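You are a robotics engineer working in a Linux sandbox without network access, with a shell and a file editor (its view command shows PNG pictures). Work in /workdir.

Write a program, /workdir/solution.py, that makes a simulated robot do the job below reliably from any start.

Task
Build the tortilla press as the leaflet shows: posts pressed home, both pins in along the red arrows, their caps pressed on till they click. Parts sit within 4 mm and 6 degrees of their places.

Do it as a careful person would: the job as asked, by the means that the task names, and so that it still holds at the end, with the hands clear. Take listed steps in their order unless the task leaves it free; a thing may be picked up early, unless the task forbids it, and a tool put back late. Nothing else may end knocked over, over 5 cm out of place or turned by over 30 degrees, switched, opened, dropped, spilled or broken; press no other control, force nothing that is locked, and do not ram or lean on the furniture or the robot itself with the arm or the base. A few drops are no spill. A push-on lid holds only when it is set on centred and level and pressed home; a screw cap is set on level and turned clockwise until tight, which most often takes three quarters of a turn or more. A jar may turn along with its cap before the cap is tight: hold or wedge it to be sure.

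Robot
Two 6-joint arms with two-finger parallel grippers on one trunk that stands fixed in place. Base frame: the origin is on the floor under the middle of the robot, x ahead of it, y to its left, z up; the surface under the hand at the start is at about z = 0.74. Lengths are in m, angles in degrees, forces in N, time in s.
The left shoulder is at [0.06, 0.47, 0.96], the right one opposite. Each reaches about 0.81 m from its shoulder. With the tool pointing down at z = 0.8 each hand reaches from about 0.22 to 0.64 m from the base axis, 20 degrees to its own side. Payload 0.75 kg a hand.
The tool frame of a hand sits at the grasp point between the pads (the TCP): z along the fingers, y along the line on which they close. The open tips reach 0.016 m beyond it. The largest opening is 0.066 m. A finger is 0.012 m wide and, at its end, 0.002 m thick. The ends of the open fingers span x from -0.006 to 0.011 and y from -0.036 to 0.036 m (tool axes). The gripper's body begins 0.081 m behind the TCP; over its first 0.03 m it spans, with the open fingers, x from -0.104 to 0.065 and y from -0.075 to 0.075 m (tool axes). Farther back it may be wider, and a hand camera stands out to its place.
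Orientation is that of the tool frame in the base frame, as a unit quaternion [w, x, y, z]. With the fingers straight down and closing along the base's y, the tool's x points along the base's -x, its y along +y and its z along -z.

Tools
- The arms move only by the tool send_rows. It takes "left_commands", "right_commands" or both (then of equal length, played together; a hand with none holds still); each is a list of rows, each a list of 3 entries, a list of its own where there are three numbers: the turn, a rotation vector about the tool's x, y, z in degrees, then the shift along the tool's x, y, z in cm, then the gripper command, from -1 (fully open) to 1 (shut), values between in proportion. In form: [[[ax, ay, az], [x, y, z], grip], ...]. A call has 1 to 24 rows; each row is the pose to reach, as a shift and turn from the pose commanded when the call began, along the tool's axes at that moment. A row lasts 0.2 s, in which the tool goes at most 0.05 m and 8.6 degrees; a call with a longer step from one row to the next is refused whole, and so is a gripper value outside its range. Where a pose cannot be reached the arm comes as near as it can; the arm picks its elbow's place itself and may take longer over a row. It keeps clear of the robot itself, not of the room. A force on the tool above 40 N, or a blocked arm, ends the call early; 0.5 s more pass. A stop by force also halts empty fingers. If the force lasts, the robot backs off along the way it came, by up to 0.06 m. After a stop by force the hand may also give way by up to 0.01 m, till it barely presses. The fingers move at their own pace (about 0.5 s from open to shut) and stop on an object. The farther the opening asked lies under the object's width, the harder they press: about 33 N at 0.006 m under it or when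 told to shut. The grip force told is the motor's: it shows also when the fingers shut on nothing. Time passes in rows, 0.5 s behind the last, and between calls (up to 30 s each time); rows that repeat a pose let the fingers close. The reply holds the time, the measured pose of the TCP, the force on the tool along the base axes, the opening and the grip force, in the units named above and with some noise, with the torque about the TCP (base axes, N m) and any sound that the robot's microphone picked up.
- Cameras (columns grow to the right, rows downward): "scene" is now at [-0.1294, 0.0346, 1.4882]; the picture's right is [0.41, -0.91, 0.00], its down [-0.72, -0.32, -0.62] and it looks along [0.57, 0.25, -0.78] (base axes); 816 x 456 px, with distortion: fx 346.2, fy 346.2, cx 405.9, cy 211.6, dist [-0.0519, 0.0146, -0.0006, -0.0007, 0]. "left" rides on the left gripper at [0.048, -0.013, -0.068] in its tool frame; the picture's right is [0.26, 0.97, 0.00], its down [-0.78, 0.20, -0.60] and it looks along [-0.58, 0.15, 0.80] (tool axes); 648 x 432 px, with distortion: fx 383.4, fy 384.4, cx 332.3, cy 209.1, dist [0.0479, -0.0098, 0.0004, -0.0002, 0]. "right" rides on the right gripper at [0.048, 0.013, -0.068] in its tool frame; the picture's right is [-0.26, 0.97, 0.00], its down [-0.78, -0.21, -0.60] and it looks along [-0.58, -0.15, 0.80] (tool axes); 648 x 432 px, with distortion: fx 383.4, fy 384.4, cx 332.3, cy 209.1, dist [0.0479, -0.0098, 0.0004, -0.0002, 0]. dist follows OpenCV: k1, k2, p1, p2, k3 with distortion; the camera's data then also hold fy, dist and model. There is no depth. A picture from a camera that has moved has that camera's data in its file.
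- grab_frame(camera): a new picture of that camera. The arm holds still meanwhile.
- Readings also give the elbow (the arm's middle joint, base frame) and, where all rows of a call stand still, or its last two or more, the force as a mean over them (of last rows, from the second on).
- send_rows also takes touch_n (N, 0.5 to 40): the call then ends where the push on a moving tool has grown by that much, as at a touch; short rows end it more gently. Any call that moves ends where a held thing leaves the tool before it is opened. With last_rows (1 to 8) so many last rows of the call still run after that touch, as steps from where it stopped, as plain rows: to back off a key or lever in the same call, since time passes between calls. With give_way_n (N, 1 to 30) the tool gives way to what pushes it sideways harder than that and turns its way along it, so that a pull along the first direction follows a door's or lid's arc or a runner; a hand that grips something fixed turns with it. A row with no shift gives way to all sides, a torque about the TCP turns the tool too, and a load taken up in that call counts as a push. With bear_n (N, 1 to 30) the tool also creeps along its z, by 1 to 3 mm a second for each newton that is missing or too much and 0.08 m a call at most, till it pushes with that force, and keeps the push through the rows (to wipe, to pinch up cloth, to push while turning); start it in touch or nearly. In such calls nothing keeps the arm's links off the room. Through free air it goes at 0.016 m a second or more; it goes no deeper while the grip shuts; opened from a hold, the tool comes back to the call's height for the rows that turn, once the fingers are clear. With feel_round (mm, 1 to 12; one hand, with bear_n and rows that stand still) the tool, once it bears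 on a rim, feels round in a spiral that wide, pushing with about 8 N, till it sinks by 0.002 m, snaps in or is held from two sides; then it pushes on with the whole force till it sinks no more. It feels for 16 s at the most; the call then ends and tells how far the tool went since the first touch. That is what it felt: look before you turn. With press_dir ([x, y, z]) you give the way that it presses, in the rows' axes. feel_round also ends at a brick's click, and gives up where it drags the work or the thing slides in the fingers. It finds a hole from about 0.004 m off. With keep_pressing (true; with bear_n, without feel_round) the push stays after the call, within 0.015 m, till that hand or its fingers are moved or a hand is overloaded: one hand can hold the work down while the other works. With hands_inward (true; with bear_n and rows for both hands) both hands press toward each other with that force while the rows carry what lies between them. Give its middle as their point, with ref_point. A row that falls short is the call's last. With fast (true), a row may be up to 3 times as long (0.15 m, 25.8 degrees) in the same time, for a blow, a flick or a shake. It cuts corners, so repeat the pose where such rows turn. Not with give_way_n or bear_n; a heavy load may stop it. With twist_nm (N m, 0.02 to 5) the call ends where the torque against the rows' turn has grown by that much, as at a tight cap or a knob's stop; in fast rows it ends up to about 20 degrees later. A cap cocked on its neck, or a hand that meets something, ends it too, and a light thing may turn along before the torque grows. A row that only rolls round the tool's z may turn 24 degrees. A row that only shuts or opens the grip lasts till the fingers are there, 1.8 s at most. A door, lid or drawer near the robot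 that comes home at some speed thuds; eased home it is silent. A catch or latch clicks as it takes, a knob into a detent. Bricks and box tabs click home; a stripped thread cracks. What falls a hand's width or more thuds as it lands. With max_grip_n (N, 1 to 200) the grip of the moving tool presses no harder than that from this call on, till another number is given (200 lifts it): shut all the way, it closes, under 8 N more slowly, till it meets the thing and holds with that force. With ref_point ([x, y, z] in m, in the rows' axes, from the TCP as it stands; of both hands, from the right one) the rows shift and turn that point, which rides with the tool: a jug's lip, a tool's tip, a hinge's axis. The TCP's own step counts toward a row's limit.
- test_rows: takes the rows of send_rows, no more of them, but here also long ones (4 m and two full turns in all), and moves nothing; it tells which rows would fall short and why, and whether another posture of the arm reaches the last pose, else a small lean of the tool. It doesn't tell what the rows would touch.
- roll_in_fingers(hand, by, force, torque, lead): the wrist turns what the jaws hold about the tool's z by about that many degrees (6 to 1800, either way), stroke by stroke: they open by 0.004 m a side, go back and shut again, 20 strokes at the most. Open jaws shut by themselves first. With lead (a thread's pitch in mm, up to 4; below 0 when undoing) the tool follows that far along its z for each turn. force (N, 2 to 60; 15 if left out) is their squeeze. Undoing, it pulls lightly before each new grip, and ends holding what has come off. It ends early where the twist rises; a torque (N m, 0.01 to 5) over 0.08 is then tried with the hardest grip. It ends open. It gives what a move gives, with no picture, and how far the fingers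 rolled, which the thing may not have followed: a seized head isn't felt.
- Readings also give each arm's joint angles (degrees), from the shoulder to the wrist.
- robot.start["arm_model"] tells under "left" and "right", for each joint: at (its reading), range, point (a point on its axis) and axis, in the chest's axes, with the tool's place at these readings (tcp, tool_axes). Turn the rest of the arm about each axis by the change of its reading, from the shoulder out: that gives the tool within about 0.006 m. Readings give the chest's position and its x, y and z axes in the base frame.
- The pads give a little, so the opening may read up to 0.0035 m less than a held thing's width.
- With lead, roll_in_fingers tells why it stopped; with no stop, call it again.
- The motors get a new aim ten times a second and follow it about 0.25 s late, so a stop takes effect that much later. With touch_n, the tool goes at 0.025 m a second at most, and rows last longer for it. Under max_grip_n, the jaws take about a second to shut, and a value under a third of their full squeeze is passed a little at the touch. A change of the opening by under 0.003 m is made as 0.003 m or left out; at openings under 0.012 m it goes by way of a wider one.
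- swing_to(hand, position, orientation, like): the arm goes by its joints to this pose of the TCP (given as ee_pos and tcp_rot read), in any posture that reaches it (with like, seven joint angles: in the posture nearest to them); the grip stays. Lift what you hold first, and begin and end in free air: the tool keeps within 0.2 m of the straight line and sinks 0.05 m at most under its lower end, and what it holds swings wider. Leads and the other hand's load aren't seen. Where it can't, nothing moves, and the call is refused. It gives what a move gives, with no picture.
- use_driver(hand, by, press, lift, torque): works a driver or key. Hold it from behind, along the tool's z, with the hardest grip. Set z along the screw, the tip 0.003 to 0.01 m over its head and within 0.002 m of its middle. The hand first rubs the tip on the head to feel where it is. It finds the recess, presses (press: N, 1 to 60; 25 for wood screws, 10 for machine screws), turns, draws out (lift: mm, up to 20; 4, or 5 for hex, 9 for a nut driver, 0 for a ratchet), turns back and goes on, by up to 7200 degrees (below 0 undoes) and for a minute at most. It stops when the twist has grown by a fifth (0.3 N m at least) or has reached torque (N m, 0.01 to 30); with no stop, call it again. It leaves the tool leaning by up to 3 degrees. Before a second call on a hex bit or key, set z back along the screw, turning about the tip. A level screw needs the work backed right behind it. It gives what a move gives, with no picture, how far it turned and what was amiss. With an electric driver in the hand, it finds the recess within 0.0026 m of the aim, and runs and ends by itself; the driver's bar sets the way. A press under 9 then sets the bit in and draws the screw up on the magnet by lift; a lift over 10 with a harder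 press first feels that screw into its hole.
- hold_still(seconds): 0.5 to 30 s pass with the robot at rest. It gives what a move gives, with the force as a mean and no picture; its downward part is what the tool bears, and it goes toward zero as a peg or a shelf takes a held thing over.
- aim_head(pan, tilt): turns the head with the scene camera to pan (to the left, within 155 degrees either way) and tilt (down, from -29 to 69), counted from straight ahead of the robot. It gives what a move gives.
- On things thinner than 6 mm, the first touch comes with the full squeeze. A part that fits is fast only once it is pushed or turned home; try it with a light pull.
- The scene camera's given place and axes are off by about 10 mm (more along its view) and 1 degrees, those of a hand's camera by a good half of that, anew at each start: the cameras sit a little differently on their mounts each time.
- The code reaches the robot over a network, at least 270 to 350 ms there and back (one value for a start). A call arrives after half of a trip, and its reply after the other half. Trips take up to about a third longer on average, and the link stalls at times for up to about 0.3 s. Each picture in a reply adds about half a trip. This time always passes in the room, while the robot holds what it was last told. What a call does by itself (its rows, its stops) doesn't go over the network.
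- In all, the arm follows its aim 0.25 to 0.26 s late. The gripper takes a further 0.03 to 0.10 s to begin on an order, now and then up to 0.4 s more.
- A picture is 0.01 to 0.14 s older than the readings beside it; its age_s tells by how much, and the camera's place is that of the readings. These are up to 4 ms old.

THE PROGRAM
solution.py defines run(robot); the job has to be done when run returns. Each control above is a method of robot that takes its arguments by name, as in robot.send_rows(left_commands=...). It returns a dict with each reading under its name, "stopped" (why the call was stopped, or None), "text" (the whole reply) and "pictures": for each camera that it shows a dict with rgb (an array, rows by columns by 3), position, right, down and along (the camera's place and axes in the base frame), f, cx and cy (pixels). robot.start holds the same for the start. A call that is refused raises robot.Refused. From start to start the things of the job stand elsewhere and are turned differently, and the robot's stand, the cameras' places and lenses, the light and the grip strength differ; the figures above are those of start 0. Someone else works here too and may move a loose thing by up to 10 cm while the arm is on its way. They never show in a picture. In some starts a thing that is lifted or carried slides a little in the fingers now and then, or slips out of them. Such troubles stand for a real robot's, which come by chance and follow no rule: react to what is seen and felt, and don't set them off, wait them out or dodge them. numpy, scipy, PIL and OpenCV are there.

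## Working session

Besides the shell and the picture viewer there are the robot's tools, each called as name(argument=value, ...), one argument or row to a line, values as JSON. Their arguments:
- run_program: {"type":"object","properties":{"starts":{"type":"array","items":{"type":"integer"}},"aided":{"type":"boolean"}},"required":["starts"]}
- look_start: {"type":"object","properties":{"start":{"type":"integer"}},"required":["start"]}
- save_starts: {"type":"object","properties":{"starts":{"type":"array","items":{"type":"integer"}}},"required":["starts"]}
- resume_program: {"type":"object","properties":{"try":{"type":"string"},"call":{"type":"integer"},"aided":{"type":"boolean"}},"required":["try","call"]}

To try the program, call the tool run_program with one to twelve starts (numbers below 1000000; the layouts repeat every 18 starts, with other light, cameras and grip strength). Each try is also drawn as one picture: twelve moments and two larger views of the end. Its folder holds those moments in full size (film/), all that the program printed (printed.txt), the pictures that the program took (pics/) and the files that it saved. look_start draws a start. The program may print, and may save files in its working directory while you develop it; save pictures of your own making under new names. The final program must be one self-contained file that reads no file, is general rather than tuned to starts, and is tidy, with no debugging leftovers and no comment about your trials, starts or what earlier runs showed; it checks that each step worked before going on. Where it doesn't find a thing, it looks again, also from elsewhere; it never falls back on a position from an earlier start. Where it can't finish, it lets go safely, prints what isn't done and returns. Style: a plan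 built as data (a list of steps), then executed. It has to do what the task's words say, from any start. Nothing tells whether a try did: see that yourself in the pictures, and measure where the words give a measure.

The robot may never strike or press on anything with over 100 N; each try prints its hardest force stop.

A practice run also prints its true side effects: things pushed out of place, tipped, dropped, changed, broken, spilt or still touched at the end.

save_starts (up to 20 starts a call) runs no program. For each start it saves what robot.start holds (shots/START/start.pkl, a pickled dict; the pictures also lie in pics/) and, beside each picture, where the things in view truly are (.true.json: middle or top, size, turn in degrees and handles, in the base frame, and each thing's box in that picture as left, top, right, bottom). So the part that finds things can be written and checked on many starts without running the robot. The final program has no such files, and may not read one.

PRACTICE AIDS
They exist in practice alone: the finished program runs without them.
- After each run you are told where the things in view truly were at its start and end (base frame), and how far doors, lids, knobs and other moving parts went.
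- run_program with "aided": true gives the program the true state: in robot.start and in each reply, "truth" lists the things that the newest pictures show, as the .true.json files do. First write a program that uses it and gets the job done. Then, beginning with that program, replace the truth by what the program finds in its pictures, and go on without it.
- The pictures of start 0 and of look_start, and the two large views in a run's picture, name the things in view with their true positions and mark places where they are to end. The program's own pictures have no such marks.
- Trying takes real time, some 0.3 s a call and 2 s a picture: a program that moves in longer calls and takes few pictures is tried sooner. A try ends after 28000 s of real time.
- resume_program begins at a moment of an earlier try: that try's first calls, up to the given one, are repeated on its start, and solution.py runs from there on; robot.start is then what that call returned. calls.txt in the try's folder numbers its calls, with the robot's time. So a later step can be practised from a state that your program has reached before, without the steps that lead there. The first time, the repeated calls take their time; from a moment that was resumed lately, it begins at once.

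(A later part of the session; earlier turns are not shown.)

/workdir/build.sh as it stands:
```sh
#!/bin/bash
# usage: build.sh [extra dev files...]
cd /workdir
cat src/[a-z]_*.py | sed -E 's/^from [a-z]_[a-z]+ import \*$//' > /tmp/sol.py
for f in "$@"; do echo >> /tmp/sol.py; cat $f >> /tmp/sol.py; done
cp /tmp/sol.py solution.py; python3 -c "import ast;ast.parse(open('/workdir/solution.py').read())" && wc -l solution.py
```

```bash
cd /workdir && ./build.sh && awk 'length>120' solution.py | wc -l; cat src/a_geo.py src/b_shapes.py src/c_arms.py
```

```text
2795 solution.py
0
"""Builds the tortilla press: four posts, the plate and the lever, two pins and their caps.

The parts are found by fitting their shapes to the cameras' pictures. The same pictures tell a Kalman filter how far off
the arms' readings are, so that one hand can set a part in while the other watches it or holds against it.
The job itself is the list PLAN at the end of the file."""
from contextlib import suppress
from functools import lru_cache, partial
from typing import NamedTuple

import cv2
import numpy as np
from scipy.spatial.transform import Rotation

# ---------------------------------------------------------------- geometry

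inv = np.linalg.inv
norm = np.linalg.norm
X, Y, Z = np.eye(3)


def pose(R=None, p=(0, 0, 0)):
    R, p = np.eye(3) if R is None else R, np.asarray(p, float)
    T = np.zeros(np.broadcast_shapes(R.shape[:-2], p.shape[:-1]) + (4, 4))
    T[..., :3, :3], T[..., :3, 3], T[..., 3, 3] = R, p, 1
    return T


def shift(x=0.0, y=0.0, z=0.0):
    return pose(None, np.stack(np.broadcast_arrays(x, y, z), -1))


def about(axis, degrees):
    a = np.radians(degrees)
    T = np.tile(np.eye(4), np.shape(a) + (1, 1))
    i, j = (axis + 1) % 3, (axis + 2) % 3
    T[..., i, i] = T[..., j, j] = np.cos(a)
    T[..., j, i], T[..., i, j] = np.sin(a), -np.sin(a)
    return T


def Rx(degrees):
    return about(0, degrees)


def Ry(degrees):
    return about(1, degrees)


def Rz(degrees):
    return about(2, degrees)


def turn(vector):
    """The turn by a rotation vector in degrees."""
    return pose(Rotation.from_rotvec(vector, degrees=True).as_matrix())


def move(T, points):
    points = np.asarray(points, float)
    if points.ndim == 1:
        return T[..., :3, :3] @ points + T[..., :3, 3]
    return points @ np.swapaxes(T[..., :3, :3], -1, -2) + T[..., None, :3, 3]


def twist(v):
    """Pose of a step given as a shift in m and a turn in rad."""
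    v = np.asarray(v, float)
    return pose(Rotation.from_rotvec(v[..., 3:]).as_matrix(), v[..., :3])


def twist_of(T):
    return np.concatenate([T[..., :3, 3], Rotation.from_matrix(T[..., :3, :3]).as_rotvec()], -1)


def gap(A, B):
    """Distance in m and angle in degrees between two poses."""
    v = twist_of(inv(A) @ B)
    return norm(v[..., :3], axis=-1), np.degrees(norm(v[..., 3:], axis=-1))


def between(A, B, count):
    """Poses on the straight way from A to B, without A."""
    return A @ twist(np.arange(1, count + 1)[:, None] / count * twist_of(inv(A) @ B))


def adjoint(T):
    R = T[:3, :3]
    return np.block([[R, np.cross(T[:3, 3], R.T).T], [np.zeros((3, 3)), R]])


def unit(v):
    return v / np.maximum(norm(v, axis=-1, keepdims=True), 1e-12)


def angle(a, b):
    return np.degrees(np.arccos(np.clip(np.sum(unit(a) * unit(b), -1), -1, 1)))


def aligned(a, b):
    """The least turn that takes direction a to direction b."""
    return turn(unit(np.cross(a, b)) * angle(a, b))


def wrap(a):
    return (a + 180) % 360 - 180


def spread(mm, degrees):
    """Covariance of a pose from its standard deviations along and about its axes."""
    return np.diag(np.r_[np.ones(3) * mm / 1000, np.radians(np.ones(3) * degrees)] ** 2)


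def grid(*axes):
    """Every combination of the given values, as one flat array for each."""
    return [a.ravel() for a in np.meshgrid(*axes, indexing='ij')]
from a_geo import *

# ---------------------------------------------------------------- shapes

ROUND, SHARP, OPENING, MARK = range(4)
OAK, PINE, WALNUT, RED, STEEL, BLACK = range(6)
BORE = 0.0055


class Shape:
    """Convex solids, with points along their edges and round the holes and marks on them.

    Each row holds a point, the step to the next, the normals on both sides, the kind of edge and the material."""

    def __init__(self):
        self.solids, self.corners, self.stuffs, self.marks, self.rows = [], [], [], [], []

    def _edge(self, a, b, n1, n2, kind, stuff, pitch):
        count = max(1, int(round(norm(b - a) / pitch)))
        for s in (np.arange(count) + 0.5) / count:
            self.rows.append(np.r_[a + s * (b - a), (b - a) / count, n1, n2, kind, stuff])

    def loft(self, rings, stuff, pitch=0.002):
        """Adds the solid that is spanned by a row of rings with equally many corners."""
        rings = np.array(rings, float)
        m, k = rings.shape[:2]
        middle = rings.mean((0, 1))
        nxt = np.roll(rings, -1, 1)
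        side = unit(np.cross(nxt[1:] - rings[:-1], rings[1:] - nxt[:-1]))
        side *= np.sign(np.sum(side * (rings[:-1] - middle), -1, keepdims=True))
        ends = [unit(np.cross(r - r.mean(0), np.roll(r, -1, 0) - r.mean(0)).sum(0)) for r in rings[[0, -1]]]
        ends = [n * np.sign(n @ (r[0] - middle)) for n, r in zip(ends, rings[[0, -1]])]
        normals = np.vstack([side.reshape(-1, 3), ends])
        points = rings.reshape(-1, 3)
        self.solids.append(np.c_[normals, (points @ normals.T).max(0)])
        self.corners.append(points)
        self.stuffs.append(stuff)
        for i in range(m):
            for j in range(k):
                edges = [(nxt[i, j], side[i - 1, j] if i else ends[0], side[i, j] if i < m - 1 else ends[1])]
                if i < m - 1:
                    edges.append((rings[i + 1, j], side[i, j - 1], side[i, j]))
                for b, n1, n2 in edges:
                    self._edge(rings[i, j], b, n1, n2, SHARP if n1 @ n2 < 0.5 else ROUND, stuff, pitch)
        return self

    def outline(self, points, normal, kind, stuff):
        points, normal = np.array(points, float), np.array(normal, float)
        nxt = np.roll(points, -1, 0)
        sense = np.sign(np.cross(points, nxt).sum(0) @ normal)
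        self.marks.append(points)
        for a, b in zip(points, nxt):
            self._edge(a, b, normal, sense * unit(np.cross(b - a, normal)), kind, stuff, 0.0015)
        return self

    def bore(self, half, y, z, stuff):
        for s in (-1, 1):
            self.outline(disc(s * half, BORE) + (0, y, z), (s, 0, 0), OPENING, stuff)
        return self

    def done(self):
        """Drops the edges that are buried where solids meet."""
        rows = np.array(self.rows)
        keep = np.ones(len(rows), bool)
        for n1, n2 in ((rows[:, 6:9], rows[:, 9:12]), (rows[:, 9:12], rows[:, 6:9])):
            probe = rows[:, :3] + 0.0004 * n1 - 0.0003 * unit(n2 - n1 * np.sum(n1 * n2, 1, keepdims=True))
            for planes in self.solids:
                keep &= (probe @ planes[:, :3].T > planes[:, 3]).any(1)
        self.rows = rows[keep | (rows[:, 12] >= OPENING)]
        self.points = np.vstack(self.corners)
        self.middle = (self.points.min(0) + self.points.max(0)) / 2
        self.radius = norm(self.points - self.middle, axis=1).max()
        self.skin = thin(np.vstack([self.points, self.rows[:, :3]]), max(0.007, self.radius / 9))
        return self


def thin(points, pitch):
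    return points[np.unique(np.floor(points / pitch).astype(int), axis=0, return_index=True)[1]]


def rect(x, y, z, y0=0.0):
    return np.array([(-x, y0 - y, z), (x, y0 - y, z), (x, y0 + y, z), (-x, y0 + y, z)])


def ring(x0, x1, y0, y1, z):
    return np.array([(x0, y0, z), (x1, y0, z), (x1, y1, z), (x0, y1, z)])


def section(x, y, z0, z1):
    return np.array([(-x, y, z0), (x, y, z0), (x, y, z1), (-x, y, z1)])


def disc(x, radius, sides=24):
    a = np.arange(sides) * 2 * np.pi / sides
    return np.c_[np.full(sides, x), radius * np.cos(a), radius * np.sin(a)]


def solids_at(solids, T):
    out = []
    for planes in solids:
        n = planes[:, :3] @ T[:3, :3].T
        out.append(np.c_[n, planes[:, 3] + n @ T[:3, 3]])
    return out


def combined(bodies):
    """One shape made of several, which are given as pairs of a pose and a shape."""
    whole = Shape()
    for T, shape in bodies:
        whole.solids += solids_at(shape.solids, T)
        whole.corners += [move(T, corners) for corners in shape.corners]
        directions = shape.rows[:, 3:12].reshape(-1, 3, 3) @ T[:3, :3].T
        whole.rows += list(np.c_[move(T, shape.rows[:, :3]), directions.reshape(-1, 9), shape.rows[:, 12:]])
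    return whole.done()


def outside(points, solids):
    """How far each point lies outside the solids, at the least; below zero inside."""
    return np.min([(points @ planes[:, :3].T - planes[:, 3]).max(-1) for planes in solids], 0)


# ---------------------------------------------------------------- the kit
# In the base's frame the arrows point along x and the short posts stand at +y. All holes run along x.

TABLE = 0.74
DECK = 0.034
SOCKET_X, SOCKET_Y, TENON = 0.029, 0.112, 0.020
POST_HEIGHT = {'short post': 0.048, 'tall post': 0.070}
POST_HOLE = {'short post': 0.031, 'tall post': 0.053}
RIB_TOP, SHAFT, HEAD, CAP, KNOB = 0.042, 0.094, 0.014, 0.020, 0.011


def base_shape():
    shape = Shape().loft([rect(0.085, 0.138, 0), rect(0.085, 0.138, DECK)], OAK, 0.003)
    half = [(-0.0803, 0.0035), (-0.0603, 0.0035), (-0.0603, 0.010)]
    arrow = np.array([(x, y, DECK) for x, y in half + [(-0.0452, 0)] + [(x, -y) for x, y in half[::-1]]])
    for y, length in ((SOCKET_Y, 0.0145), (-SOCKET_Y, 0.0115)):
        for x in (-SOCKET_X, SOCKET_X):
            shape.outline(rect(0.0105, length, DECK, y) + (x, 0, 0), Z, OPENING, OAK)
        shape.outline(arrow + (0, y, 0), Z, MARK, RED)
    return shape.done()


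def post_shape(kind, body, tenon, stuff):
    shape = Shape().loft([rect(0.01, body, 0), rect(0.01, body, POST_HEIGHT[kind])], stuff)
    shape.loft([rect(0.008, tenon - 0.002, -TENON), rect(0.01, tenon, 0.002 - TENON), rect(0.01, tenon, 0)], stuff)
    return shape.bore(0.01, 0, POST_HOLE[kind], stuff).done()


def plate_shape():
    profile = (0.0838, 0), (0.085, 0.0012), (0.085, 0.0188), (0.0838, 0.02)
    shape = Shape().loft([rect(w, w, z) for w, z in profile], OAK, 0.003)
    shape.loft([section(0.018, y, 0.02, RIB_TOP) for y in (-0.07, 0.127)], OAK)
    return shape.bore(0.018, SOCKET_Y, POST_HOLE['short post'], OAK).done()


def lever_shape():
    shape = Shape().loft([section(w, y, 0, 0.022) for w, y in ((0.018, -0.015), (0.018, 0.17), (0.012, 0.214))], PINE)
    shape.loft([section(w, y, 0, 0.022) for w, y in ((0.012, 0.214), (0.012, 0.2635), (0.007, 0.27))], PINE)
    return shape.bore(0.018, 0, 0.011, PINE).done()


def knob(x0, x1, bevel0, bevel1):
    return [disc(x0, KNOB - bevel0), disc(x0 + bevel0, KNOB), disc(x1 - bevel1, KNOB), disc(x1, KNOB - bevel1)]


def pin_shape():
    shape = Shape().loft(knob(-HEAD, 0, 0.0016, 0.0006), BLACK)
    return shape.loft([disc(0, 0.0049), disc(SHAFT - 0.002, 0.0049), disc(SHAFT, 0.0029)], STEEL).done()


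def cap_shape():
    return Shape().loft(knob(0, CAP, 0.0006, 0.0016), RED).outline(disc(0, BORE), -X, OPENING, RED).done()


def rest_shape():
    shape = Shape().loft([rect(0.088, 0.046, 0), rect(0.088, 0.046, 0.004)], PINE, 0.003)
    edges = len(shape.rows)
    saddles = (-0.054, -0.046, 0.011, 0.016), (0.002, 0.010, 0.011, 0.016), (0.055, 0.083, 0.012, 0.0078)
    for y in (-0.024, 0.024):
        for x0, x1, half, top in saddles:
            shape.loft([ring(x0, x1, y - half, y + half, z) for z in (0.004, top)], PINE, 0.01)
    del shape.rows[edges:]
    return shape.done()


SHAPES = {
    'base': base_shape(),
    'plate': plate_shape(),
    'lever': lever_shape(),
    'rest': rest_shape(),
    'short post': post_shape('short post', 0.018, 0.014, WALNUT),
    'tall post': post_shape('tall post', 0.016, 0.011, PINE),
    'pin': pin_shape(),
    'cap': cap_shape(),
}
ON_REST = {f'{kind} {i + 1}': (kind, shift(x, y, 0.0163)) for kind, x in (('pin', -0.066), ('cap', 0.058))
           for i, y in enumerate((-0.024, 0.024))}
from b_shapes import *

# ---------------------------------------------------------------- the arms

SIDES = {'left': -1, 'right': 1}
OTHER = {'left': 'right', 'right': 'left'}
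UPPER, SKEW, FORE, REACH = np.hypot(0.3, 0.06), np.degrees(np.arctan2(0.3, 0.06)), 0.3, 0.1998
LOWEST, HIGHEST = np.array([[-170, -98, 21, -168, -99, -168], [170, 64, 168, 168, 120, 168]])
WIDEST = 0.066
# In tool axes: a finger's sections as x0, x1, y0, y1, z, and the boxes of the gripper's body as x0, x1, y, z0, z1.
FINGER = [(-0.0004, 0.0098, 0.0, 0.001, 0.0158), (-0.018, 0.0195, 0.0047, 0.0233, -0.034),
          (-0.018, 0.0275, 0.0047, 0.036, -0.039), (-0.026, 0.033, 0.006, 0.040, -0.05),
          (-0.03, 0.033, 0.007, 0.041, -0.081)]
HOUSING = [(-0.035, 0.04, 0.075, -0.081, -0.111), (-0.104, -0.03, 0.035, -0.081, -0.14),
           (0.03, 0.066, 0.035, -0.056, -0.1), (-0.04, 0.04, 0.045, -0.111, -0.2)]


def shoulder(side):
    return np.array([0.06, -SIDES[side] * 0.47, 0.96])


def links(side, q):
    """Frames at the six joints and at the tool."""
    q, s = np.moveaxis(np.asarray(q, float), -1, 0), SIDES[side]
    frames = [pose(None, shoulder(side)) @ Rz(s * q[0])]
    for step in (Ry(q[1] - SKEW), shift(UPPER) @ Ry(q[2] - 90 + SKEW), shift(FORE) @ Rx(s * q[3]), Ry(q[4]),
                 Rx(s * q[5]), shift(REACH) @ Ry(90)):
        frames.append(frames[-1] @ step)
    return frames


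def tool_at(side, q):
    return links(side, q)[-1]


def jacobian(side, q):
    """The tool's twist, in its own axes, for a radian of each joint."""
    frames, s = links(side, q), SIDES[side]
    axes = np.array([F[:3, :3] @ a for F, a in zip(frames, (s * Z, Y, Y, s * X, Y, s * X))])
    return adjoint(inv(frames[-1])) @ np.c_[np.cross([F[:3, 3] for F in frames[:6]], axes), axes].T


def joints_for(side, T, flip):
    """Joint angles for tool poses, with the wrist bent one way (1) or the other (-1); NaN out of reach."""
    s = SIDES[side]
    wrist = T[..., :3, 3] - REACH * T[..., :3, 2] - shoulder(side)
    d = norm(wrist, axis=-1)
    azimuth = np.degrees(np.arctan2(wrist[..., 1], wrist[..., 0]))
    rise = np.degrees(np.arcsin(wrist[..., 2] / d))
    with np.errstate(invalid='ignore'):
        a, b = [np.degrees(np.arccos((u * u + d * d - v * v) / (2 * u * d))) for u, v in ((UPPER, FORE), (FORE, UPPER))]
    M = Ry(rise - b) @ Rz(-azimuth) @ T @ Ry(-90)
    return np.stack([s * azimuth, SKEW - rise - a, 90 - SKEW + a + b,
                     s * np.degrees(np.arctan2(flip * M[..., 1, 0], -flip * M[..., 2, 0])),
                     flip * np.degrees(np.arccos(np.clip(M[..., 0, 0], -1, 1))),
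                     s * np.degrees(np.arctan2(flip * M[..., 0, 1], flip * M[..., 0, 2]))], -1)


def joints_near(side, T, q):
    both = np.stack([joints_for(side, T, flip) for flip in (1, -1)])
    both = q + wrap(both - q)
    return np.where((abs(both[0] - q).sum(-1) <= abs(both[1] - q).sum(-1))[..., None], both[0], both[1])


def finger_rings(opening, s):
    return [ring(x0, x1, s * (opening / 2 + y0), s * (opening / 2 + y1), z) for x0, x1, y0, y1, z in FINGER]


def finger_shape(opening):
    """The outline of the fingertips, as the hand's own camera sees it."""
    shape = Shape()
    for s in (-1, 1):
        shape.loft(finger_rings(opening, s)[:2], BLACK, 0.001)
    shape.done().rows[:, 12] = ROUND
    shape.rows = shape.rows[shape.rows[:, 2] > -0.02]
    return shape


def housed(shape):
    for x0, x1, y, z0, z1 in HOUSING:
        shape.loft([ring(x0, x1, -y, y, z) for z in (z0, z1)], BLACK, 0.02)
    return shape.done()


@lru_cache(None)
def hand_shape(millimetres):
    shape = Shape()
    for s in (-1, 1):
        rings = finger_rings(millimetres / 1000, s)
        shape.loft(rings[:2], BLACK, 0.005).loft(rings[1:4], BLACK, 0.02).loft(rings[3:], BLACK, 0.02)
    points = np.vstack([housed(shape).points, shape.rows[:, :3]])
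    tips = points[:, 2] > -0.03
    shape.skin = np.vstack([thin(points[tips], 0.005), thin(points[~tips], 0.02)])
    return shape


def hand(opening):
    return hand_shape(int(round(opening * 1000)))


def bar(x0, x1, y, z0, z1):
    return Shape().loft([ring(x0, x1, -y, y, z) for z in (z0, z1)], BLACK, 0.03).done()


LIMBS = {1: bar(0.08, UPPER + 0.03, 0.045, -0.04, 0.06), 2: bar(-0.03, FORE + 0.025, 0.042, -0.035, 0.035)}
BULK = housed(Shape())
TRUNK = bar(-0.3, 0.188, 0.62, 0.6, 0.826)
AMPLE = 0.05


def arm_bodies(side, q, opening):
    """The hand and the limbs of an arm, as pairs of a pose and a shape."""
    frames = links(side, q)
    return [(frames[-1], hand(opening))] + [(frames[i], shape) for i, shape in LIMBS.items()]


def clearance(bodies, obstacles, floor=True):
    """The least room, up to AMPLE, between moving bodies (many poses each) and fixed ones."""
    least = np.full(len(bodies[0][0]), AMPLE)
    for T, shape in bodies:
        if floor:
            least = np.minimum(least, (shape.skin @ T[:, 2, :3].T + T[:, 2, 3]).min(0) - TABLE)
        for place, other in obstacles:
            rel = inv(place) @ T
            close = outside(move(rel, shape.middle), other.solids) < shape.radius + AMPLE
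            near = np.flatnonzero(close & (least > -0.004))
            if len(near):
                rel = rel[near].astype(np.float32)
                least[near] = np.min([least[near], outside(move(rel, shape.skin), other.solids).min(1),
                                      outside(move(inv(rel), other.skin), shape.solids).min(1)], 0)
    return least
```

```bash
cd /workdir && cat src/f_world.py src/g_rig.py
```

```text
from e_find import *

# ---------------------------------------------------------------- what is where

FLEX = spread(0.8, 0.2)
EDGE_NOISE = spread(0.15, 0.15)


class World:
    """A Kalman filter over the arms' joint errors, the cameras' mounts and the poses of the things.

    Everything is a frame on a parent: the room (None), a hand, the head or another thing.
    A part that sits in a hole or socket has its slack noted: how far it can shift there."""

    def __init__(self):
        self.slots, self.local, self.parent, self.kind, self.slack = {}, {}, {}, {}, {}
        self.cov = np.zeros((0, 0))
        self.q, self.offsets, self.head = {}, {}, np.eye(4)
        for side in SIDES:
            self._slot(side + ' joints', np.diag(np.radians([1.2, 0.8, 0.8, 2.5, 2.5, 2.5]) ** 2))
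            self.offsets[side] = np.zeros(6)
            self.put(side, np.eye(4), FLEX)

    def _slot(self, name, cov):
        if name not in self.slots:
            self.slots[name] = slice(len(self.cov), len(self.cov) + 6)
            self.cov = np.pad(self.cov, (0, 6))
        i = self.slots[name]
        self.cov[i], self.cov[:, i] = 0, 0
        self.cov[i, i] = cov

    def put(self, name, T, cov, parent=None, kind=None):
        self._slot(name, cov)
        self.local[name], self.parent[name] = T, parent
        self.slack.pop(name, None)
        if kind:
            self.kind[name] = kind

    def forget(self, name):
        self.attach(name, None)
        self.kind.pop(name, None)
        self.slack.pop(name, None)

    def riders(self, name):
        return [other for other in self.kind if self.parent[other] == name]

    def reframe(self, name, S):
        """Describes a symmetric thing by another of its equivalent frames."""
        F = np.eye(len(self.cov))
        F[self.slots[name], self.slots[name]] = adjoint(inv(S))
        self.cov, self.local[name] = F @ self.cov @ F.T, self.local[name] @ S

    def shape(self, name):
        return SHAPES[self.kind[name]]

    def whole(self, name, kind):
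        """The shape of a thing with all that rides on it."""
        riders = [(self.local[rider], self.shape(rider)) for rider in self.riders(name)]
        return combined([(np.eye(4), SHAPES[kind])] + riders) if riders else SHAPES[kind]

    def read(self, side, q):
        """Takes an arm's joint readings; what was known of its flex fades as it moves."""
        i, keep = self.slots[side], np.exp(-norm(q - self.q.get(side, q)) / 60)
        self.cov[i] *= keep
        self.cov[:, i] *= keep
        self.cov[i, i] += (1 - keep ** 2) * FLEX
        self.local[side], self.q[side] = twist(keep * twist_of(self.local[side])), q

    def frame(self, name):
        """A frame's pose in the room, and how it depends on the filter's state."""
        J = np.zeros((6, len(self.cov)))
        if name is None or name == 'head':
            return self.head if name else np.eye(4), J
        if name in SIDES:
            q = self.q[name] + self.offsets[name]
            T, J[:, self.slots[name + ' joints']] = tool_at(name, q), jacobian(name, q)
        else:
            T, J = self.frame(self.parent[name])
        J = adjoint(inv(self.local[name])) @ J
        J[:, self.slots[name]] += np.eye(6)
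        return T @ self.local[name], J

    def at(self, name, seen_from=None):
        return inv(self.frame(seen_from)[0]) @ self.frame(name)[0]

    def relative(self, name, seen_from):
        (A, Ja), (B, Jb) = self.frame(seen_from), self.frame(name)
        T = inv(A) @ B
        return T, Jb - adjoint(inv(T)) @ Ja

    def doubt(self, name, seen_from=None):
        J = self.relative(name, seen_from)[1]
        return J @ self.cov @ J.T

    def attach(self, name, parent):
        T, J = self.relative(name, parent)
        F = np.eye(len(self.cov))
        F[self.slots[name]] = J
        self.cov = F @ self.cov @ F.T
        self.local[name], self.parent[name] = T, parent

    def loosen(self, name, cov):
        self.cov[self.slots[name], self.slots[name]] += cov

    def learn(self, name, seen_from, T, info, pull=np.zeros(6), noise=np.zeros((6, 6))):
        """Takes in that a frame lies at T from another, with the given information matrix."""
        expected, J = self.relative(name, seen_from)
        soften = inv(np.eye(6) + info @ noise)
        pull, info = soften @ (info @ twist_of(inv(expected) @ T) + pull), soften @ info
        gain = self.cov @ J.T @ inv(np.eye(6) + info @ J @ self.cov @ J.T)
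        step = gain @ pull
        self.cov -= gain @ info @ J @ self.cov
        self.cov = (self.cov + self.cov.T) / 2
        for side in SIDES:
            self.offsets[side] = self.offsets[side] + np.degrees(step[self.slots[side + ' joints']])
        for key in self.local:
            self.local[key] = self.local[key] @ twist(step[self.slots[key]])

    def held(self, side):
        return next(iter(self.riders(side)), None)

    def empty_hands(self):
        return [side for side in SIDES if not self.held(side)]

    def joints(self, side):
        return self.q[side] + self.offsets[side]


def level(T, mm, degrees, up_mm=0.0, tilt=0.0, pivot=(0, 0, 0)):
    """Covariance, in its own axes, of a thing at T that may have slid and turned on a level surface."""
    A = adjoint(pose(T[:3, :3].T, pivot))
    return A @ spread(np.array([mm, mm, up_mm]), np.array([tilt, tilt, degrees])) @ A.T
from f_world import *

# ---------------------------------------------------------------- driving the robot

# For each joint: how far it sags and sticks (degrees), its stiffness (N m a radian), how unwilling it is to make
# a small step, and how far the hand sweeps (m a degree).
SAG = np.array([0, 3.0, 1.0, 6.5, 3.5, 0])
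STICK, STICK_UNDER_LOAD = np.array([[0.15, 0, 0, 0.14, 0.18, 0.28], [0, 2.3, 1.2, 0, 0, 0]])
STIFFNESS = np.radians([140, 210, 260, 75, 110, 13])
RELUCTANCE = np.array([0.05, 0.12, 0.15, 0.04, 0.04, 0.01])
SWEEP = np.radians([0.55, 0.55, 0.4, 0.15, 0.2, 0.1])
RAISE = np.array([0, -14, 0, 0, 0, 0])
PARKED = np.array([0.0, -40, 122, 0, 98, 0])


class Trouble(Exception):
    """A step did not go as planned."""


class NoWay(Trouble):
    """The arm can't make a move; nothing has moved."""


def lag(side, q, way, force=np.zeros(3)):
    """By how many degrees each joint comes to rest beyond its aim, moving that way with a force on the tool."""
    J, R = jacobian(side, q), tool_at(side, q)[:3, :3]
    lever = -R[2] @ (J[:3] + np.cross(J[3:].T, (-0.015, 0, -0.1)).T)
    return SAG * lever - way * (STICK + STICK_UNDER_LOAD * abs(lever)) + force @ R @ J[:3] / STIFFNESS


def pinned(side, q, T, degrees):
    """Rounded joint readings, made to agree with the tool's pose as it is told."""
    J = jacobian(side, q)
    miss = twist_of(inv(tool_at(side, q)) @ T)
    doubt = np.radians(0.04) ** 2
    return q + np.degrees(doubt * J.T @ np.linalg.solve(doubt * J @ J.T + spread(0.05, degrees), miss))


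class Arm:
    """What is known of an arm: its motors' aim, its grip and load, and how it drifts from the expected lag."""

    def __init__(self):
        self.aim, self.aim_known, self.mount, self.force = None, False, None, np.zeros(3)
        self.grip, self.opening, self.width, self.weight = -1.0, WIDEST, 0.0, 0.0
        self.drift = np.zeros((3, 6))


class Rig:
    """The robot's controls, in terms of where things truly are."""

    def __init__(self, robot):
        self.robot, self.world, self.rng = robot, World(), np.random.default_rng(0)
        self.arms = {side: Arm() for side in SIDES}
        self.fixtures, self.heard = [(np.eye(4), TRUNK)], ''
        self.note(robot.start)
        for side in SIDES:
            self.lose_aim(side)

    def note(self, reply):
        """Takes in the readings and the sounds of a reply."""
        for side, arm in self.arms.items():
            if side + '_ee_pos' in reply:
                q = np.delete(reply[side + '_joint angles'], 2)
                T = pose(Rotation.from_quat(np.roll(reply[side + '_tcp_rot'], -1)).as_matrix(), reply[side + '_ee_pos'])
                self.world.read(side, pinned(side, q, T, 0.06))
                arm.opening, arm.force = reply[side + '_opening'], np.array(reply[side + '_ft_force'])
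        self.heard += str(reply.get('heard') or '')
        return reply

    def call(self, control, **arguments):
        try:
            return self.note(getattr(self.robot, control)(**arguments))
        except self.robot.Refused as refusal:
            raise NoWay(f'the robot refused a move: {refusal}')

    def check_hands(self):
        """Fingers that have closed further have lost what they held."""
        for side, arm in self.arms.items():
            name = self.world.held(side)
            if name and arm.opening < arm.width - 0.005:
                kind, arm.weight = self.world.kind[name], 0.0
                self.world.forget(name)
                raise Trouble(f'the {kind} slipped out of the {side} hand')

    def lose_aim(self, side):
        """Guesses the motors' aim from the readings, once a move has been cut short."""
        arm = self.arms[side]
        arm.aim, arm.aim_known = self.aim_for(side, self.world.q[side], np.zeros(6), arm.force + arm.weight * Z), False

    def aim_for(self, side, q, way, force=np.zeros(3)):
        arm = self.arms[side]
        return q - lag(side, q, way, force - arm.weight * Z) - arm.drift[way.astype(int), range(6)]

    def reading_for(self, side, T, near):
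        """The joint readings at which the tool truly is at T."""
        world = self.world
        q = joints_near(side, T @ inv(world.local[side]), near + world.offsets[side]) - world.offsets[side]
        if not np.isfinite(q).all():
            raise Trouble('a pose is out of reach')
        return q

    # -- plain moves

    def play(self, aims, **options):
        """Sends the arms through lists of joint aims, all of one length, as rows."""
        aims = {side: np.vstack([self.arms[side].aim, path]) for side, path in aims.items()}
        poses = [tool_at(side, path) for side, path in aims.items()]
        steps = np.max([np.maximum(d / 0.04, a / 7) for d, a in (gap(T[:-1], T[1:]) for T in poses)], 0)
        times = np.concatenate([i + np.arange(1, n + 1) / n for i, n in enumerate(np.floor(steps).astype(int) + 1)])
        for first in range(0, len(times), 24):
            rows, ends = {}, {}
            for side, path in aims.items():
                arm = self.arms[side]
                q = np.array([np.interp(times[first:first + 24], range(len(path)), joint) for joint in path.T]).T
                rows[side + '_commands'] = [[np.degrees(v[3:]).tolist(), (100 * v[:3]).tolist(), arm.grip]
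                                            for v in twist_of(inv(tool_at(side, arm.aim)) @ tool_at(side, q))]
                ends[side] = q[-1]
            reply = self.call('send_rows', **rows, **options)
            if 'out of reach' in reply['text'] and not reply['stopped']:
                reply['stopped'] = 'a row was out of reach'
            for side in aims:
                self.arms[side].aim = ends[side]
                if reply['stopped'] or abs(ends[side] - self.world.q[side]).max() > 30:
                    self.lose_aim(side)
            if reply['stopped']:
                break
        self.check_hands()
        return reply

    def swing(self, side, q):
        """Goes to a posture by the joints."""
        aim = self.aim_for(side, q, np.zeros(6))
        T = tool_at(side, aim)
        reply = self.call('swing_to', hand=side, position=T[:3, 3].tolist(), like=np.insert(aim, 2, 0).tolist(),
                          orientation=np.roll(Rotation.from_matrix(T[:3, :3]).as_quat(), 1).tolist())
        self.arms[side].aim, self.arms[side].aim_known = aim, True
        if reply['stopped']:
            self.lose_aim(side)
        self.check_hands()
        if reply['stopped']:
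            raise Trouble(f'the arm was stopped: {reply["stopped"]}')

    def travel(self, side, q):
        """Goes to a posture as swing does, but in rows."""
        start, aim = self.arms[side].aim, self.aim_for(side, q, np.zeros(6))
        tools = tool_at(side, np.linspace(start, aim, 21))
        distance, degrees = gap(tools[:-1], tools[1:])
        step = 0.03 - 0.0035 * self.arms[side].weight
        count = int(max(20 * distance.max() / step, 20 * degrees.max() / 6.8, abs(aim - start).max() / 9)) + 1
        reply = self.play({side: np.vstack([np.linspace(start, aim, count + 1)[1:], aim])})
        if reply['stopped'] or abs(self.world.q[side] - q).max() > 15:
            raise Trouble(f'the arm did not get to its posture: {reply["stopped"]}')

    def set_grip(self, side, opening, squeeze=200):
        arm = self.arms[side]
        arm.grip = float(np.clip(1 - 2 * opening / WIDEST, -1, 1))
        return self.play({side: [arm.aim] * 3}, max_grip_n=squeeze)

    def follow(self, side, path, free=True, force=np.zeros(3), **options):
        """Moves through joint readings, leading each joint by its friction, and eases off at the end."""
        arm, start = self.arms[side], self.world.q[side]
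        steps = np.diff(np.vstack([start, path]), axis=0)
        ways = np.sign(steps) * (abs(steps).sum(0) > 0.06)
        aims = [self.aim_for(side, q, way, force) for q, way in zip(path, ways)]
        reply = self.play({side: aims + aims[-1:] * 2 + [self.aim_for(side, path[-1], np.zeros(6), force)]}, **options)
        if free and reply['stopped']:
            raise Trouble(f'the arm was stopped: {reply["stopped"]}')
        if free:
            way, miss = ways[-1].astype(int), np.clip(self.world.q[side] - path[-1], -0.7, 0.7)
            arm.drift += 0.1 * miss * abs(way)
            arm.drift[way, range(6)] += 0.15 * miss * abs(way)
        return reply

    def line(self, side, T, speed=0.06, via=(), **options):
        """Moves the tool straight to T, or by way of other poses."""
        stops, q, path = [self.world.at(side), *via, T], self.world.q[side], []
        for A, B in zip(stops, stops[1:]):
            distance, degrees = gap(A, B)
            for P in between(A, B, int(max(distance / (0.2 * speed), degrees / 5)) + 1):
                q = self.reading_for(side, P, q)
                path.append(q)
        return self.follow(side, np.array(path), **options)

    def settle(self, side, T, point=np.zeros(3), loose=np.zeros(3), within=0.0006, tries=5, **options):
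        """Nudges the joints until a point that rides with the tool is where it would be with the tool at T.

        An error along the loose direction counts for little."""
        at_point = adjoint(pose(None, -point))
        weights = np.diag([1, 1, 1, 0.04, 0.04, 0.04])
        along = loose @ T[:3, :3]
        weights[:3, :3] -= 0.75 * np.outer(along, along)
        for attempt in range(tries + 1):
            miss = weights @ at_point @ twist_of(inv(self.world.at(side)) @ T)
            if norm(miss) < within or attempt == tries:
                return norm(miss)
            J = weights @ at_point @ jacobian(side, self.world.joints(side))
            step = np.degrees(np.linalg.solve(J.T @ J + np.diag(RELUCTANCE ** 2), J.T @ miss))
            self.follow(side, (self.world.q[side] + step * (abs(step) > 0.06))[None], **options)

    def push(self, loads, rows=4):
        """Leans on things: each hand aims at a pose and, beyond it, as far as it takes to meet a force."""
        aims = {}
        for side, (T, force) in loads.items():
            aim = self.aim_for(side, self.reading_for(side, T, self.world.q[side]), np.zeros(6), force)
            aims[side] = np.vstack([np.linspace(self.arms[side].aim, aim, rows + 1)[1:], [aim] * 2])
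        return self.play(aims)

    def relax(self, *sides):
        """Takes the load off hands where they stand."""
        self.push({side: (self.world.at(side), self.arms[side].weight * Z) for side in sides})

    # -- keeping clear

    def bodies(self, ignore=()):
        """All that is known to stand in the room, as pairs of a pose and a shape."""
        world = self.world
        bodies = [(world.at(name), world.shape(name)) for name in world.kind
                  if name not in ignore and world.parent[name] not in set(ignore) & set(SIDES)]
        for side, arm in self.arms.items():
            if side not in ignore:
                bodies += arm_bodies(side, world.joints(side), arm.opening)
        return bodies + self.fixtures

    def moving(self, side, q):
        """The arm and what it holds, at true joint angles."""
        bodies = arm_bodies(side, q, self.arms[side].opening)
        held = self.world.held(side)
        return bodies + ([(bodies[0][0] @ self.world.local[held], self.world.shape(held))] if held else [])

    def route(self, side, goal):
        """Waypoints, in true joint angles, from where the arm is to the goal."""
        start, obstacles, held = self.world.joints(side), self.bodies([side]), self.world.held(side)
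        ends = clearance(self.moving(side, np.array([start, goal])), obstacles)
        if ends[1] < 0.004:
            raise NoWay('there is no room for the arm where it should go')
        heavy = held and self.world.kind[held] == 'plate'

        def clear(a, b):
            q = np.linspace(a, b, int(norm((b - a) * SWEEP) / 0.012) + 3)
            tool = tool_at(side, q)
            need = np.min([room - 0.002 + 0.15 * norm((q - end) * SWEEP, axis=1)
                           for room, end in zip(ends, (start, goal))], 0)
            if tool[:, 2, 3].min() < min(tool[0, 2, 3], tool[-1, 2, 3]) - 0.03:
                return False
            if heavy and angle((tool @ self.world.local[held])[:, :3, 2], Z).max() > 35:
                return False
            return all((clearance(self.moving(side, q[part]), obstacles) > np.minimum(need[part], 0.025)).all()
                       for part in (slice(1, None, 5), slice(None)))

        if clear(start, goal):
            return [goal]
        for attempt in range(400):
            share = self.rng.uniform(0.2, 0.8)
            noise = self.rng.standard_normal((2, 6)) * (1, 1, 1, 2, 2, 2) * min(1 + attempt / 6, 30)
            ways = [start + share * (goal - start)] if attempt % 2 == 0 else [start, goal]
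            lift = RAISE * self.rng.uniform(0.3, min(0.6 + attempt / 15, 2))
            ways = [np.clip(q + n + lift, LOWEST + 5, HIGHEST - 5) for q, n in zip(ways, noise)]
            stops = [start] + ways + [goal]
            if min(abs(q[4]) for q in ways) < 25:
                continue
            roomy = (clearance(self.moving(side, np.array(ways)), obstacles) > 0.025).all()
            if roomy and all(map(clear, stops, stops[1:])):
                return stops[1:]
        raise NoWay('there is no clear way for the arm')

    def go(self, side, goal):
        """Takes the arm to a posture by a clear way. What it holds is carried in rows."""
        for q in self.route(side, goal):
            q, carrying = q - self.world.offsets[side], self.world.held(side)
            if carrying:
                self.travel(side, q)
            if not carrying or not self.arms[side].aim_known:
                try:
                    self.swing(side, q)
                except NoWay:
                    self.travel(side, q)

    def park(self, *sides):
        """Takes empty hands out of the way."""
        for side in sides or SIDES:
            if not self.world.held(side) and abs(self.world.joints(side) - PARKED).max() > 8:
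                self.go(side, PARKED)
```

```bash
cd /workdir && cat src/h_look.py
```

```text
from g_rig import *

# ---------------------------------------------------------------- looking

KIT = {'base': 'base', 'plate': 'plate', 'lever': 'lever', 'rest': 'rest',
       **{name: kind for name, (kind, _) in ON_REST.items()},
       **{f'{kind} {i}': kind for kind in ('tall post', 'short post') for i in (1, 2)}}
LEAFLET = Shape().loft([ring(x, 0.2, -0.215, 0.215, z) for x, z in ((-0.012, 0), (0.115, 0.275))], STEEL, 0.03).done()
FLAT = ('base', 'rest')
PAD = np.array([0.0047, 0, 0.009])
CAP_TURNS = np.concatenate([Rz(np.arange(0, 360, 30)), Ry([-90, 90])])


def in_fingers(T, mm, degrees):
    """Covariance, in its own axes, of a thing at T in the tool's frame that may have slid between the pads."""
    A = adjoint(inv(T) @ pose(None, PAD))
    return A @ spread(mm * np.array([1, 0.15, 1]), degrees * np.array([0.2, 1, 0.2])) @ A.T


def mouth_sign(picture, T, screens):
    """Up to 1 if a cap, at T in the camera's frame, has its dark bore at the expected end; down to -1 if not."""
    facing = unit(move(T, (CAP / 2, 0, 0))) @ T[:3, 0]
    rim, middle = (move(T, disc(CAP * (facing < 0), radius)) for radius in (0.0085, 0.0025))
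    if abs(facing) < 0.35 or blocked(middle, screens).any() or not picture.index(picture.project(middle))[1].all():
        return 0.0
    light = picture.map(0.5)[..., 0].ravel()
    rim, middle = (np.median(light[picture.index(picture.project(points))[0]]) for points in (rim, middle))
    return facing * np.clip((rim - middle - 0.14) / 0.14, -1, 1)


class Looker(Rig):
    """Keeps track of where things are."""

    def __init__(self, robot):
        super().__init__(robot)
        self.tables, self.table, self.unsure = {}, None, set()
        for side, arm in self.arms.items():
            picture = Picture(robot.start['pictures'][side])
            self.tables[side], arm.mount = picture.table, inv(tool_at(side, self.world.q[side])) @ picture.told
        self.start_afresh()

    def start_afresh(self):
        """Forgets all but where the hand cameras sit, which the fingertips in their first pictures tell."""
        readings, self.world = self.world.q, World()
        world = self.world
        world.q = readings
        world.put('scene camera', np.eye(4), spread(np.array([7, 7, 12]), 0.8), 'head')
        for side, arm in self.arms.items():
            camera = side + ' camera'
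            world.put(camera, arm.mount, spread(np.array([4, 4, 6]), 0.4), side)
            fit = locate(Picture(self.robot.start['pictures'][side]), finger_shape(self.robot.start[side + '_opening']),
                         inv(arm.mount), world.doubt(side, camera), (), self.rng)
            if fit.share > 0.5:
                world.learn(side, camera, fit.T, fit.info, fit.pull, spread(0.1, 0.1))

    def snap(self, camera):
        picture = Picture(self.call('grab_frame', camera=camera)['pictures'][camera], self.tables.get(camera))
        self.tables[camera], picture.camera = picture.table, camera + ' camera'
        if camera == 'scene':
            self.world.head = picture.told
        else:
            tool = picture.told @ inv(self.arms[camera].mount)
            self.world.read(camera, pinned(camera, self.world.q[camera], tool, 0.03))
            self.mask_fingers(picture, camera)
        return picture

    def mask_fingers(self, picture, side):
        for corners in hand(self.arms[side].opening).corners[:6]:
            picture.paint(picture.hidden, move(self.world.at(side, side + ' camera'), corners), 1)
        return picture

    def in_view(self, camera, but):
        """All that could stand in a camera's way, in its frame."""
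        view, own = inv(self.world.at(camera)), camera.split()[0]
        bodies = self.bodies([*but, own])
        held = self.world.held(own)
        if held and held not in but:
            bodies.append((self.world.at(held), self.world.shape(held)))
        return [(view @ T, shape) for T, shape in bodies]

    def screens(self, camera, *but):
        return [solid for T, shape in self.in_view(camera, but) for solid in solids_at(shape.solids, T)]

    def may_have_moved(self, name):
        """How far a thing may have got since it was last seen, short of being taken away."""
        world = self.world
        if name in world.slack:
            return world.slack[name]
        if world.parent[name] in SIDES:
            return in_fingers(world.local[name], 6, 12)
        tipping = float(name not in FLAT)
        return level(world.at(name), 6, 4, tipping, tipping, world.shape(name).middle)

    def spot(self, picture, name, stays=False):
        """Looks for a thing about where it should be: True if it is there, False if not, None if out of view."""
        world, camera, moved = self.world, picture.camera, self.may_have_moved(name)
        T, cov = world.at(name, camera), world.doubt(name, camera) + spread(0.4, 0.3)
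        fit = picture.fits[name] = locate(picture, world.shape(name), T, cov, self.screens(camera, name), self.rng)
        if fit.seen < 14:
            return None
        if (fit.share < 0.8 or fit.surprise > 15) and moved.any() and not stays:
            whole, screens = world.whole(name, KIT[name]), self.screens(camera, name, *world.riders(name))
            stayed = Fit(picture, whole, fit.T, T, cov, screens) if world.riders(name) else fit
            other = locate(picture, whole, T, cov + moved, screens, self.rng)
            convincing = other.merit > stayed.merit + 3 + 0.07 * other.seen * (stayed.share > 0.55)
            least_share, least_seen = (0.72, 130) if name in FLAT else (0.64, 24)
            if convincing and other.share > least_share and other.seen > least_seen and other.surprise < 40:
                fit = picture.fits[name] = other
                world.loosen(name, moved)
        if fit.share < 0.55 or fit.surprise > 40:
            return False
        world.learn(name, camera, fit.T, fit.info, fit.pull, EDGE_NOISE)
        return True

    def look(self, camera, *names):
        picture = self.snap(camera)
        return {name: self.spot(picture, name) for name in names}

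    # -- finding

    def explained(self, picture, but):
        """The material that each pixel should show, going by all that is known."""
        canvas = np.full(picture.hidden.shape, BLUE, np.uint8)
        bodies = self.in_view(picture.camera, but)
        for T, shape in sorted(bodies, key=lambda body: -norm(move(body[0], body[1].middle))):
            for corners, stuff in zip(shape.corners, shape.stuffs):
                picture.paint(canvas, move(T, corners), stuff if shape in SHAPES.values() else UNKNOWN, 2)
            for corners in shape.marks:
                picture.paint(canvas, move(T, corners), UNKNOWN, 1)
        return np.where(picture.hidden > 0, UNKNOWN, canvas)

    def surfaces(self, raised, but):
        """Where a part may lie, as pairs of a height and a mask on the map."""
        (x0, y0), (x1, y1) = self.table
        surfaces = [(TABLE, (MAP_X > x0 - 0.08) & (MAP_X < x1) & (MAP_Y > y0) & (MAP_Y < y1))]
        for name, top in (('base', DECK), ('plate', 0.02), ('rest', 0.004)):
            if raised and name in self.world.kind and name != but:
                T, size = self.world.at(name), self.world.shape(name).corners[0].max(0)
                on = move(inv(T), np.stack([MAP_X, MAP_Y, 0 * MAP_X], -1))
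                surfaces.append((T[2, 3] + top, (abs(on[..., :2]) < size[:2] + 0.03).all(-1)))
        return [surface for surface in surfaces if surface[1].any()]

    def find(self, picture, name, thorough=False):
        """Searches a whole picture for a part, lying the usual way on the table or, if thorough, in any way."""
        world, camera, kind = self.world, picture.camera, KIT[name]
        shape, view, riders = world.whole(name, kind), inv(world.at(camera)), world.riders(name)
        before = world.at(name) if name in world.slots else None
        explained, doubt = self.explained(picture, [name, *riders]), np.sqrt(np.diag(world.doubt(camera)))
        tipping = thorough and name not in FLAT
        seen = [sighting for height, allowed in self.surfaces(tipping, name)
                for rest in RESTS[kind][:None if thorough else 1]
                for sighting in sightings(picture, view, explained, allowed, kind, rest, height)]
        if thorough and before is not None:
            seen.append((0.5, before))
        if thorough and 'rest' in world.kind:
            seen += [(0.7, world.at('rest') @ T) for other, T in ON_REST.values() if other == kind
                     and all(gap(world.at(n), world.at('rest') @ T)[0] > 0.01 for n in world.kind if n != name)]
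        screens, best, best_merit = self.screens(camera, name, *riders), None, -np.inf
        for score, T in sorted(seen, key=lambda sighting: -sighting[0])[:24]:
            yaw, tilt = 5 if shape.radius > 0.02 else 12, 0.5 + np.degrees(doubt[3]) + 3 * tipping
            cov = level(T, 5, yaw, 1 + 1000 * doubt[2], tilt, shape.middle)
            fit = locate(picture, shape, view @ T, cov, screens, self.rng)
            merit = fit.merit + score * min(fit.seen, 150) * 0.6
            if before is not None and shape.radius > 0.1:
                merit -= gap(before, T)[1] / 10
            if fit.share > 0.6 and fit.seen > min(330 * shape.radius, 24) and merit > best_merit:
                best, best_merit = (fit, T, cov), merit
        if best:
            self.take_in(picture, name, *best, tipping)
            if kind == 'cap':
                self.unsure.add(name)
        return bool(best)

    def take_in(self, picture, name, fit, T, cov, tipping):
        """Notes a part that was looked for about T and found."""
        middle = SHAPES[KIT[name]].middle
        self.world.put(name, T, level(T, 30, 20, 0.5 + 1.5 * tipping, 0.15 + 3 * tipping, middle), None, KIT[name])
        self.world.learn(name, picture.camera, fit.T, fit.info + inv(4 * cov), fit.pull, EDGE_NOISE)
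        picture.fits[name] = fit

    def map_room(self, picture):
        """Finds the table and the leaflet; the arms keep off the leaflet and within the table's sides."""
        view = inv(self.world.at('scene camera'))
        self.table = (_, y0), (x1, y1) = table_top(picture, view)
        foot = leaflet_foot(picture, view, self.table)
        y0, y1 = min(y0, -0.62), max(y1, 0.555)
        walls = [(0, x1, y1 + 0.01, y1 + 0.2), (0, x1, y0 - 0.2, y0), (x1, x1 + 0.2, y0, y1)]
        self.fixtures = [(np.eye(4), TRUNK)] + [(foot, LEAFLET)] * (foot is not None)
        for wall in walls:
            self.fixtures.append((np.eye(4), Shape().loft([ring(*wall, z) for z in (TABLE, 1.4)], BLACK, 0.2).done()))

    def find_kit(self, picture):
        """Searches the scene picture for all parts that aren't known yet."""
        for name in KIT:
            if name in self.world.kind:
                continue
            if name in ON_REST:
                if 'rest' in self.world.kind:
                    self.world.put(name, ON_REST[name][1], spread(np.array([2, 0.5, 0.4]), 0.5), 'rest', KIT[name])
            else:
                self.find(picture, name)

    def take_stock(self):
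        """Checks in a scene picture that the loose things are where they were, and searches for those that aren't."""
        world = self.world
        self.park()
        picture = self.snap('scene')
        for name in KIT:
            gone = name in world.kind and world.parent[name] in (None, 'rest') and self.spot(picture, name) is False
            if name not in world.kind or gone and (name not in ON_REST or picture.fits[name].share < 0.3):
                found = name not in ON_REST and self.find(picture, name) or self.find(picture, name, True)
                if name == 'base' and not found:
                    self.seek(name)

    def find_missing(self):
        """Looks again for parts that are lost, first with the scene camera and then from elsewhere."""
        for name in KIT:
            if name not in self.world.kind:
                self.take_stock()
            if name not in self.world.kind:
                self.seek(name)

    def seek(self, name):
        """Searches for a part with the hand cameras, all over the table."""
        world, (x0, _) = self.world, self.table[0]
        points = [np.array([x, y, TABLE]) for x in (x0 + 0.03, x0 + 0.28, x0 + 0.45) for y in (-0.1, 0.1, -0.36, 0.36)]
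        last = world.at(name)[:3, 3] if name in world.slots else np.array([0.1, 0, TABLE])
        for point in sorted(points, key=lambda point: norm(point - last)):
            side = 'left' if point[1] > 0 else 'right'
            self.park(OTHER[side])
            q = self.viewpoints(side, point, (0.3, 0.36), 140)
            if len(q) and not world.held(side):
                self.set_grip(side, WIDEST)
                self.go(side, q[0])
                picture = self.snap(side)
                if name not in ON_REST and self.find(picture, name) or self.find(picture, name, True):
                    return
        raise Trouble(f'the {KIT[name]} is nowhere to be seen')

    # -- where to look from

    def viewpoints(self, side, point, distances, lowest=105, keep_off=()):
        """Postures in which the hand's camera looks at a point, the easier ones first."""
        world, rng, n = self.world, self.rng, 2000
        azimuth, tilt, roll = (rng.uniform(least, 180, n) for least in (-180, lowest, -180))
        eye = pose(None, point) @ Rz(azimuth) @ Ry(tilt) @ Rz(roll)
        T = eye @ shift(z=-rng.choice(distances, n)) @ Rx(rng.uniform(-12, 3, n)) @ inv(world.local[side + ' camera'])
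        q = np.vstack([joints_for(side, T, flip) for flip in (1, -1)])
        read = q - world.offsets[side]
        q = q[((read > LOWEST + 4) & (read < HIGHEST - 4)).all(1) & (abs(q[:, 4]) > 12)]
        q = q[np.argsort(norm((q - world.joints(side)) * SWEEP, axis=1) + rng.uniform(0, 0.8, len(q)))[:300]]
        return q[clearance(self.moving(side, q), self.bodies([side]) + list(keep_off)) > 0.032] if len(q) else q

    def take_view(self, side, point, groups, distances=(0.15, 0.2, 0.26), keep_off=(), known=spread(4, 3)):
        """Brings the hand's camera to where it adds most to what is known of how groups of things lie near a point."""
        world, camera = self.world, side + ' camera'
        postures = self.viewpoints(side, point, distances, keep_off=keep_off)[:24 * len(groups)]
        lens = self.mask_fingers(Picture(self.robot.start['pictures'][side]), side)
        screens = {name: solids_at(self.screens(camera, name), world.at(camera)) for group in groups for name in group}

        def doubt(q):
            view, noise = inv(tool_at(side, q) @ world.local[camera]), 0
            for group in groups:
                info = inv(spread(10, 8))
                for name in group:
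                    T = world.at(name)
                    edges = Edges(lens, world.shape(name), view @ T, solids_at(screens[name], view), pitch=6)
                    seen, A = lens.index(edges.uv)[1], adjoint(inv(T) @ pose(None, point))
                    info = info + A.T @ edges.tell(0.4 * seen * (seen.sum() > 10))[0] @ A
                noise = noise + inv(info)
            cov = inv(inv(known) + inv(noise))
            way = norm((q - world.joints(side)) * SWEEP)
            return np.sqrt(np.trace(cov[:3, :3]) + 0.05 ** 2 * np.trace(cov[3:, 3:])) * (1 + 0.25 * way)

        for q in sorted(postures, key=doubt)[:3]:
            with suppress(NoWay):
                self.go(side, q)
                return True
        return False

    def view_anew(self, point, earlier, name):
        """Brings a free hand's camera to a clear view of a point on a part, unlike the earlier ones. Gives the hand."""
        world = self.world
        for side in sorted(world.empty_hands(), key=lambda side: norm(point - shoulder(side))):
            camera, postures = side + ' camera', self.viewpoints(side, point, (0.14, 0.18), 120)[:150]
            eyes = (tool_at(side, postures) @ world.local[camera])[:, :3, 3] - point
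            screens = solids_at(self.screens(camera, name), pose(None, -point) @ world.at(camera))
            novelty = np.minimum(np.min([angle(eyes, eye) for eye in earlier], 0), 50) * ~blocked(eyes, screens)
            for i in np.argsort(-novelty.round(-1), kind='stable')[:3]:
                with suppress(NoWay):
                    self.park(OTHER[side])
                    self.set_grip(side, WIDEST)
                    self.go(side, postures[i])
                    earlier.append(eyes[i])
                    return side
        raise NoWay(f'there is no good view of the {KIT[name]}')

    def make_out(self, name):
        """A loose cap looks much the same however it lies; close views from several sides tell where its mouth is."""
        world, shape, earlier = self.world, self.world.shape(name), [Z]
        merits = signs = np.zeros(len(CAP_TURNS))
        for _ in range(3):
            middle = move(world.at(name), shape.middle)
            picture = self.snap(self.view_anew(middle, earlier, name))
            view, screens = inv(world.at(picture.camera)), self.screens(picture.camera, name)
            poses = pose(None, middle) @ CAP_TURNS @ pose(None, -shape.middle)
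            covs = [level(T, 5, 12, 3, 6, shape.middle) for T in poses]
            fits = [locate(picture, shape, view @ T, cov, screens, self.rng) for T, cov in zip(poses, covs)]
            merits = merits + [max(fit.merit, -5) for fit in fits]
            signs = signs + [mouth_sign(picture, fit.T, screens) * (fit.share > 0.7) for fit in fits]
            best = merits.argmax()
            if fits[best].share > 0.55:
                self.take_in(picture, name, fits[best], poses[best], covs[best], True)
                if signs[best] < 0:
                    world.reframe(name, shift(CAP) @ Rz(180))
        self.unsure.discard(name)

    # -- the first look

    def survey(self):
        """Finds the kit and learns from it how the cameras sit and how far off the arms' readings are."""
        self.park()
        self.call('aim_head', pan=0, tilt=53)
        self.start_afresh()
        world, first = self.world, self.snap('scene')
        self.map_room(first)
        self.find_kit(first)
        if 'base' not in world.kind:
            raise Trouble('the base is not in view')
        big = [name for name in world.kind if name not in ON_REST]
        before = {name: world.at(name, 'scene camera') for name in big}
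        for side in SIDES:
            for offset in ((-0.13, 0, 0.03), (0.1, 0, 0.03), (-0.08, -SIDES[side] * 0.2, 0)):
                if self.take_view(side, world.at('base')[:3, 3] + offset, [['base']], (0.25, 0.3)):
                    if self.look(side, *big)['base'] is False:
                        raise Trouble('the base is not where it was')
            self.park(side)
        last = self.snap('scene')
        for name, T in before.items():
            cov, screens = level(world.at(name), 2, 2, 0.1, 0.1), self.screens('scene camera', name)
            a, b = (locate(picture, world.shape(name), T, cov, screens, self.rng) for picture in (first, last))
            if b.share < a.share - 0.25 or gap(a.T, b.T)[0] > 0.003:
                raise Trouble(f'the {KIT[name]} was moved while the cameras were being lined up on it')
        self.map_room(last)
        for name in KIT:
            if name not in world.kind:
                self.seek(name)
                self.find_kit(last)
```

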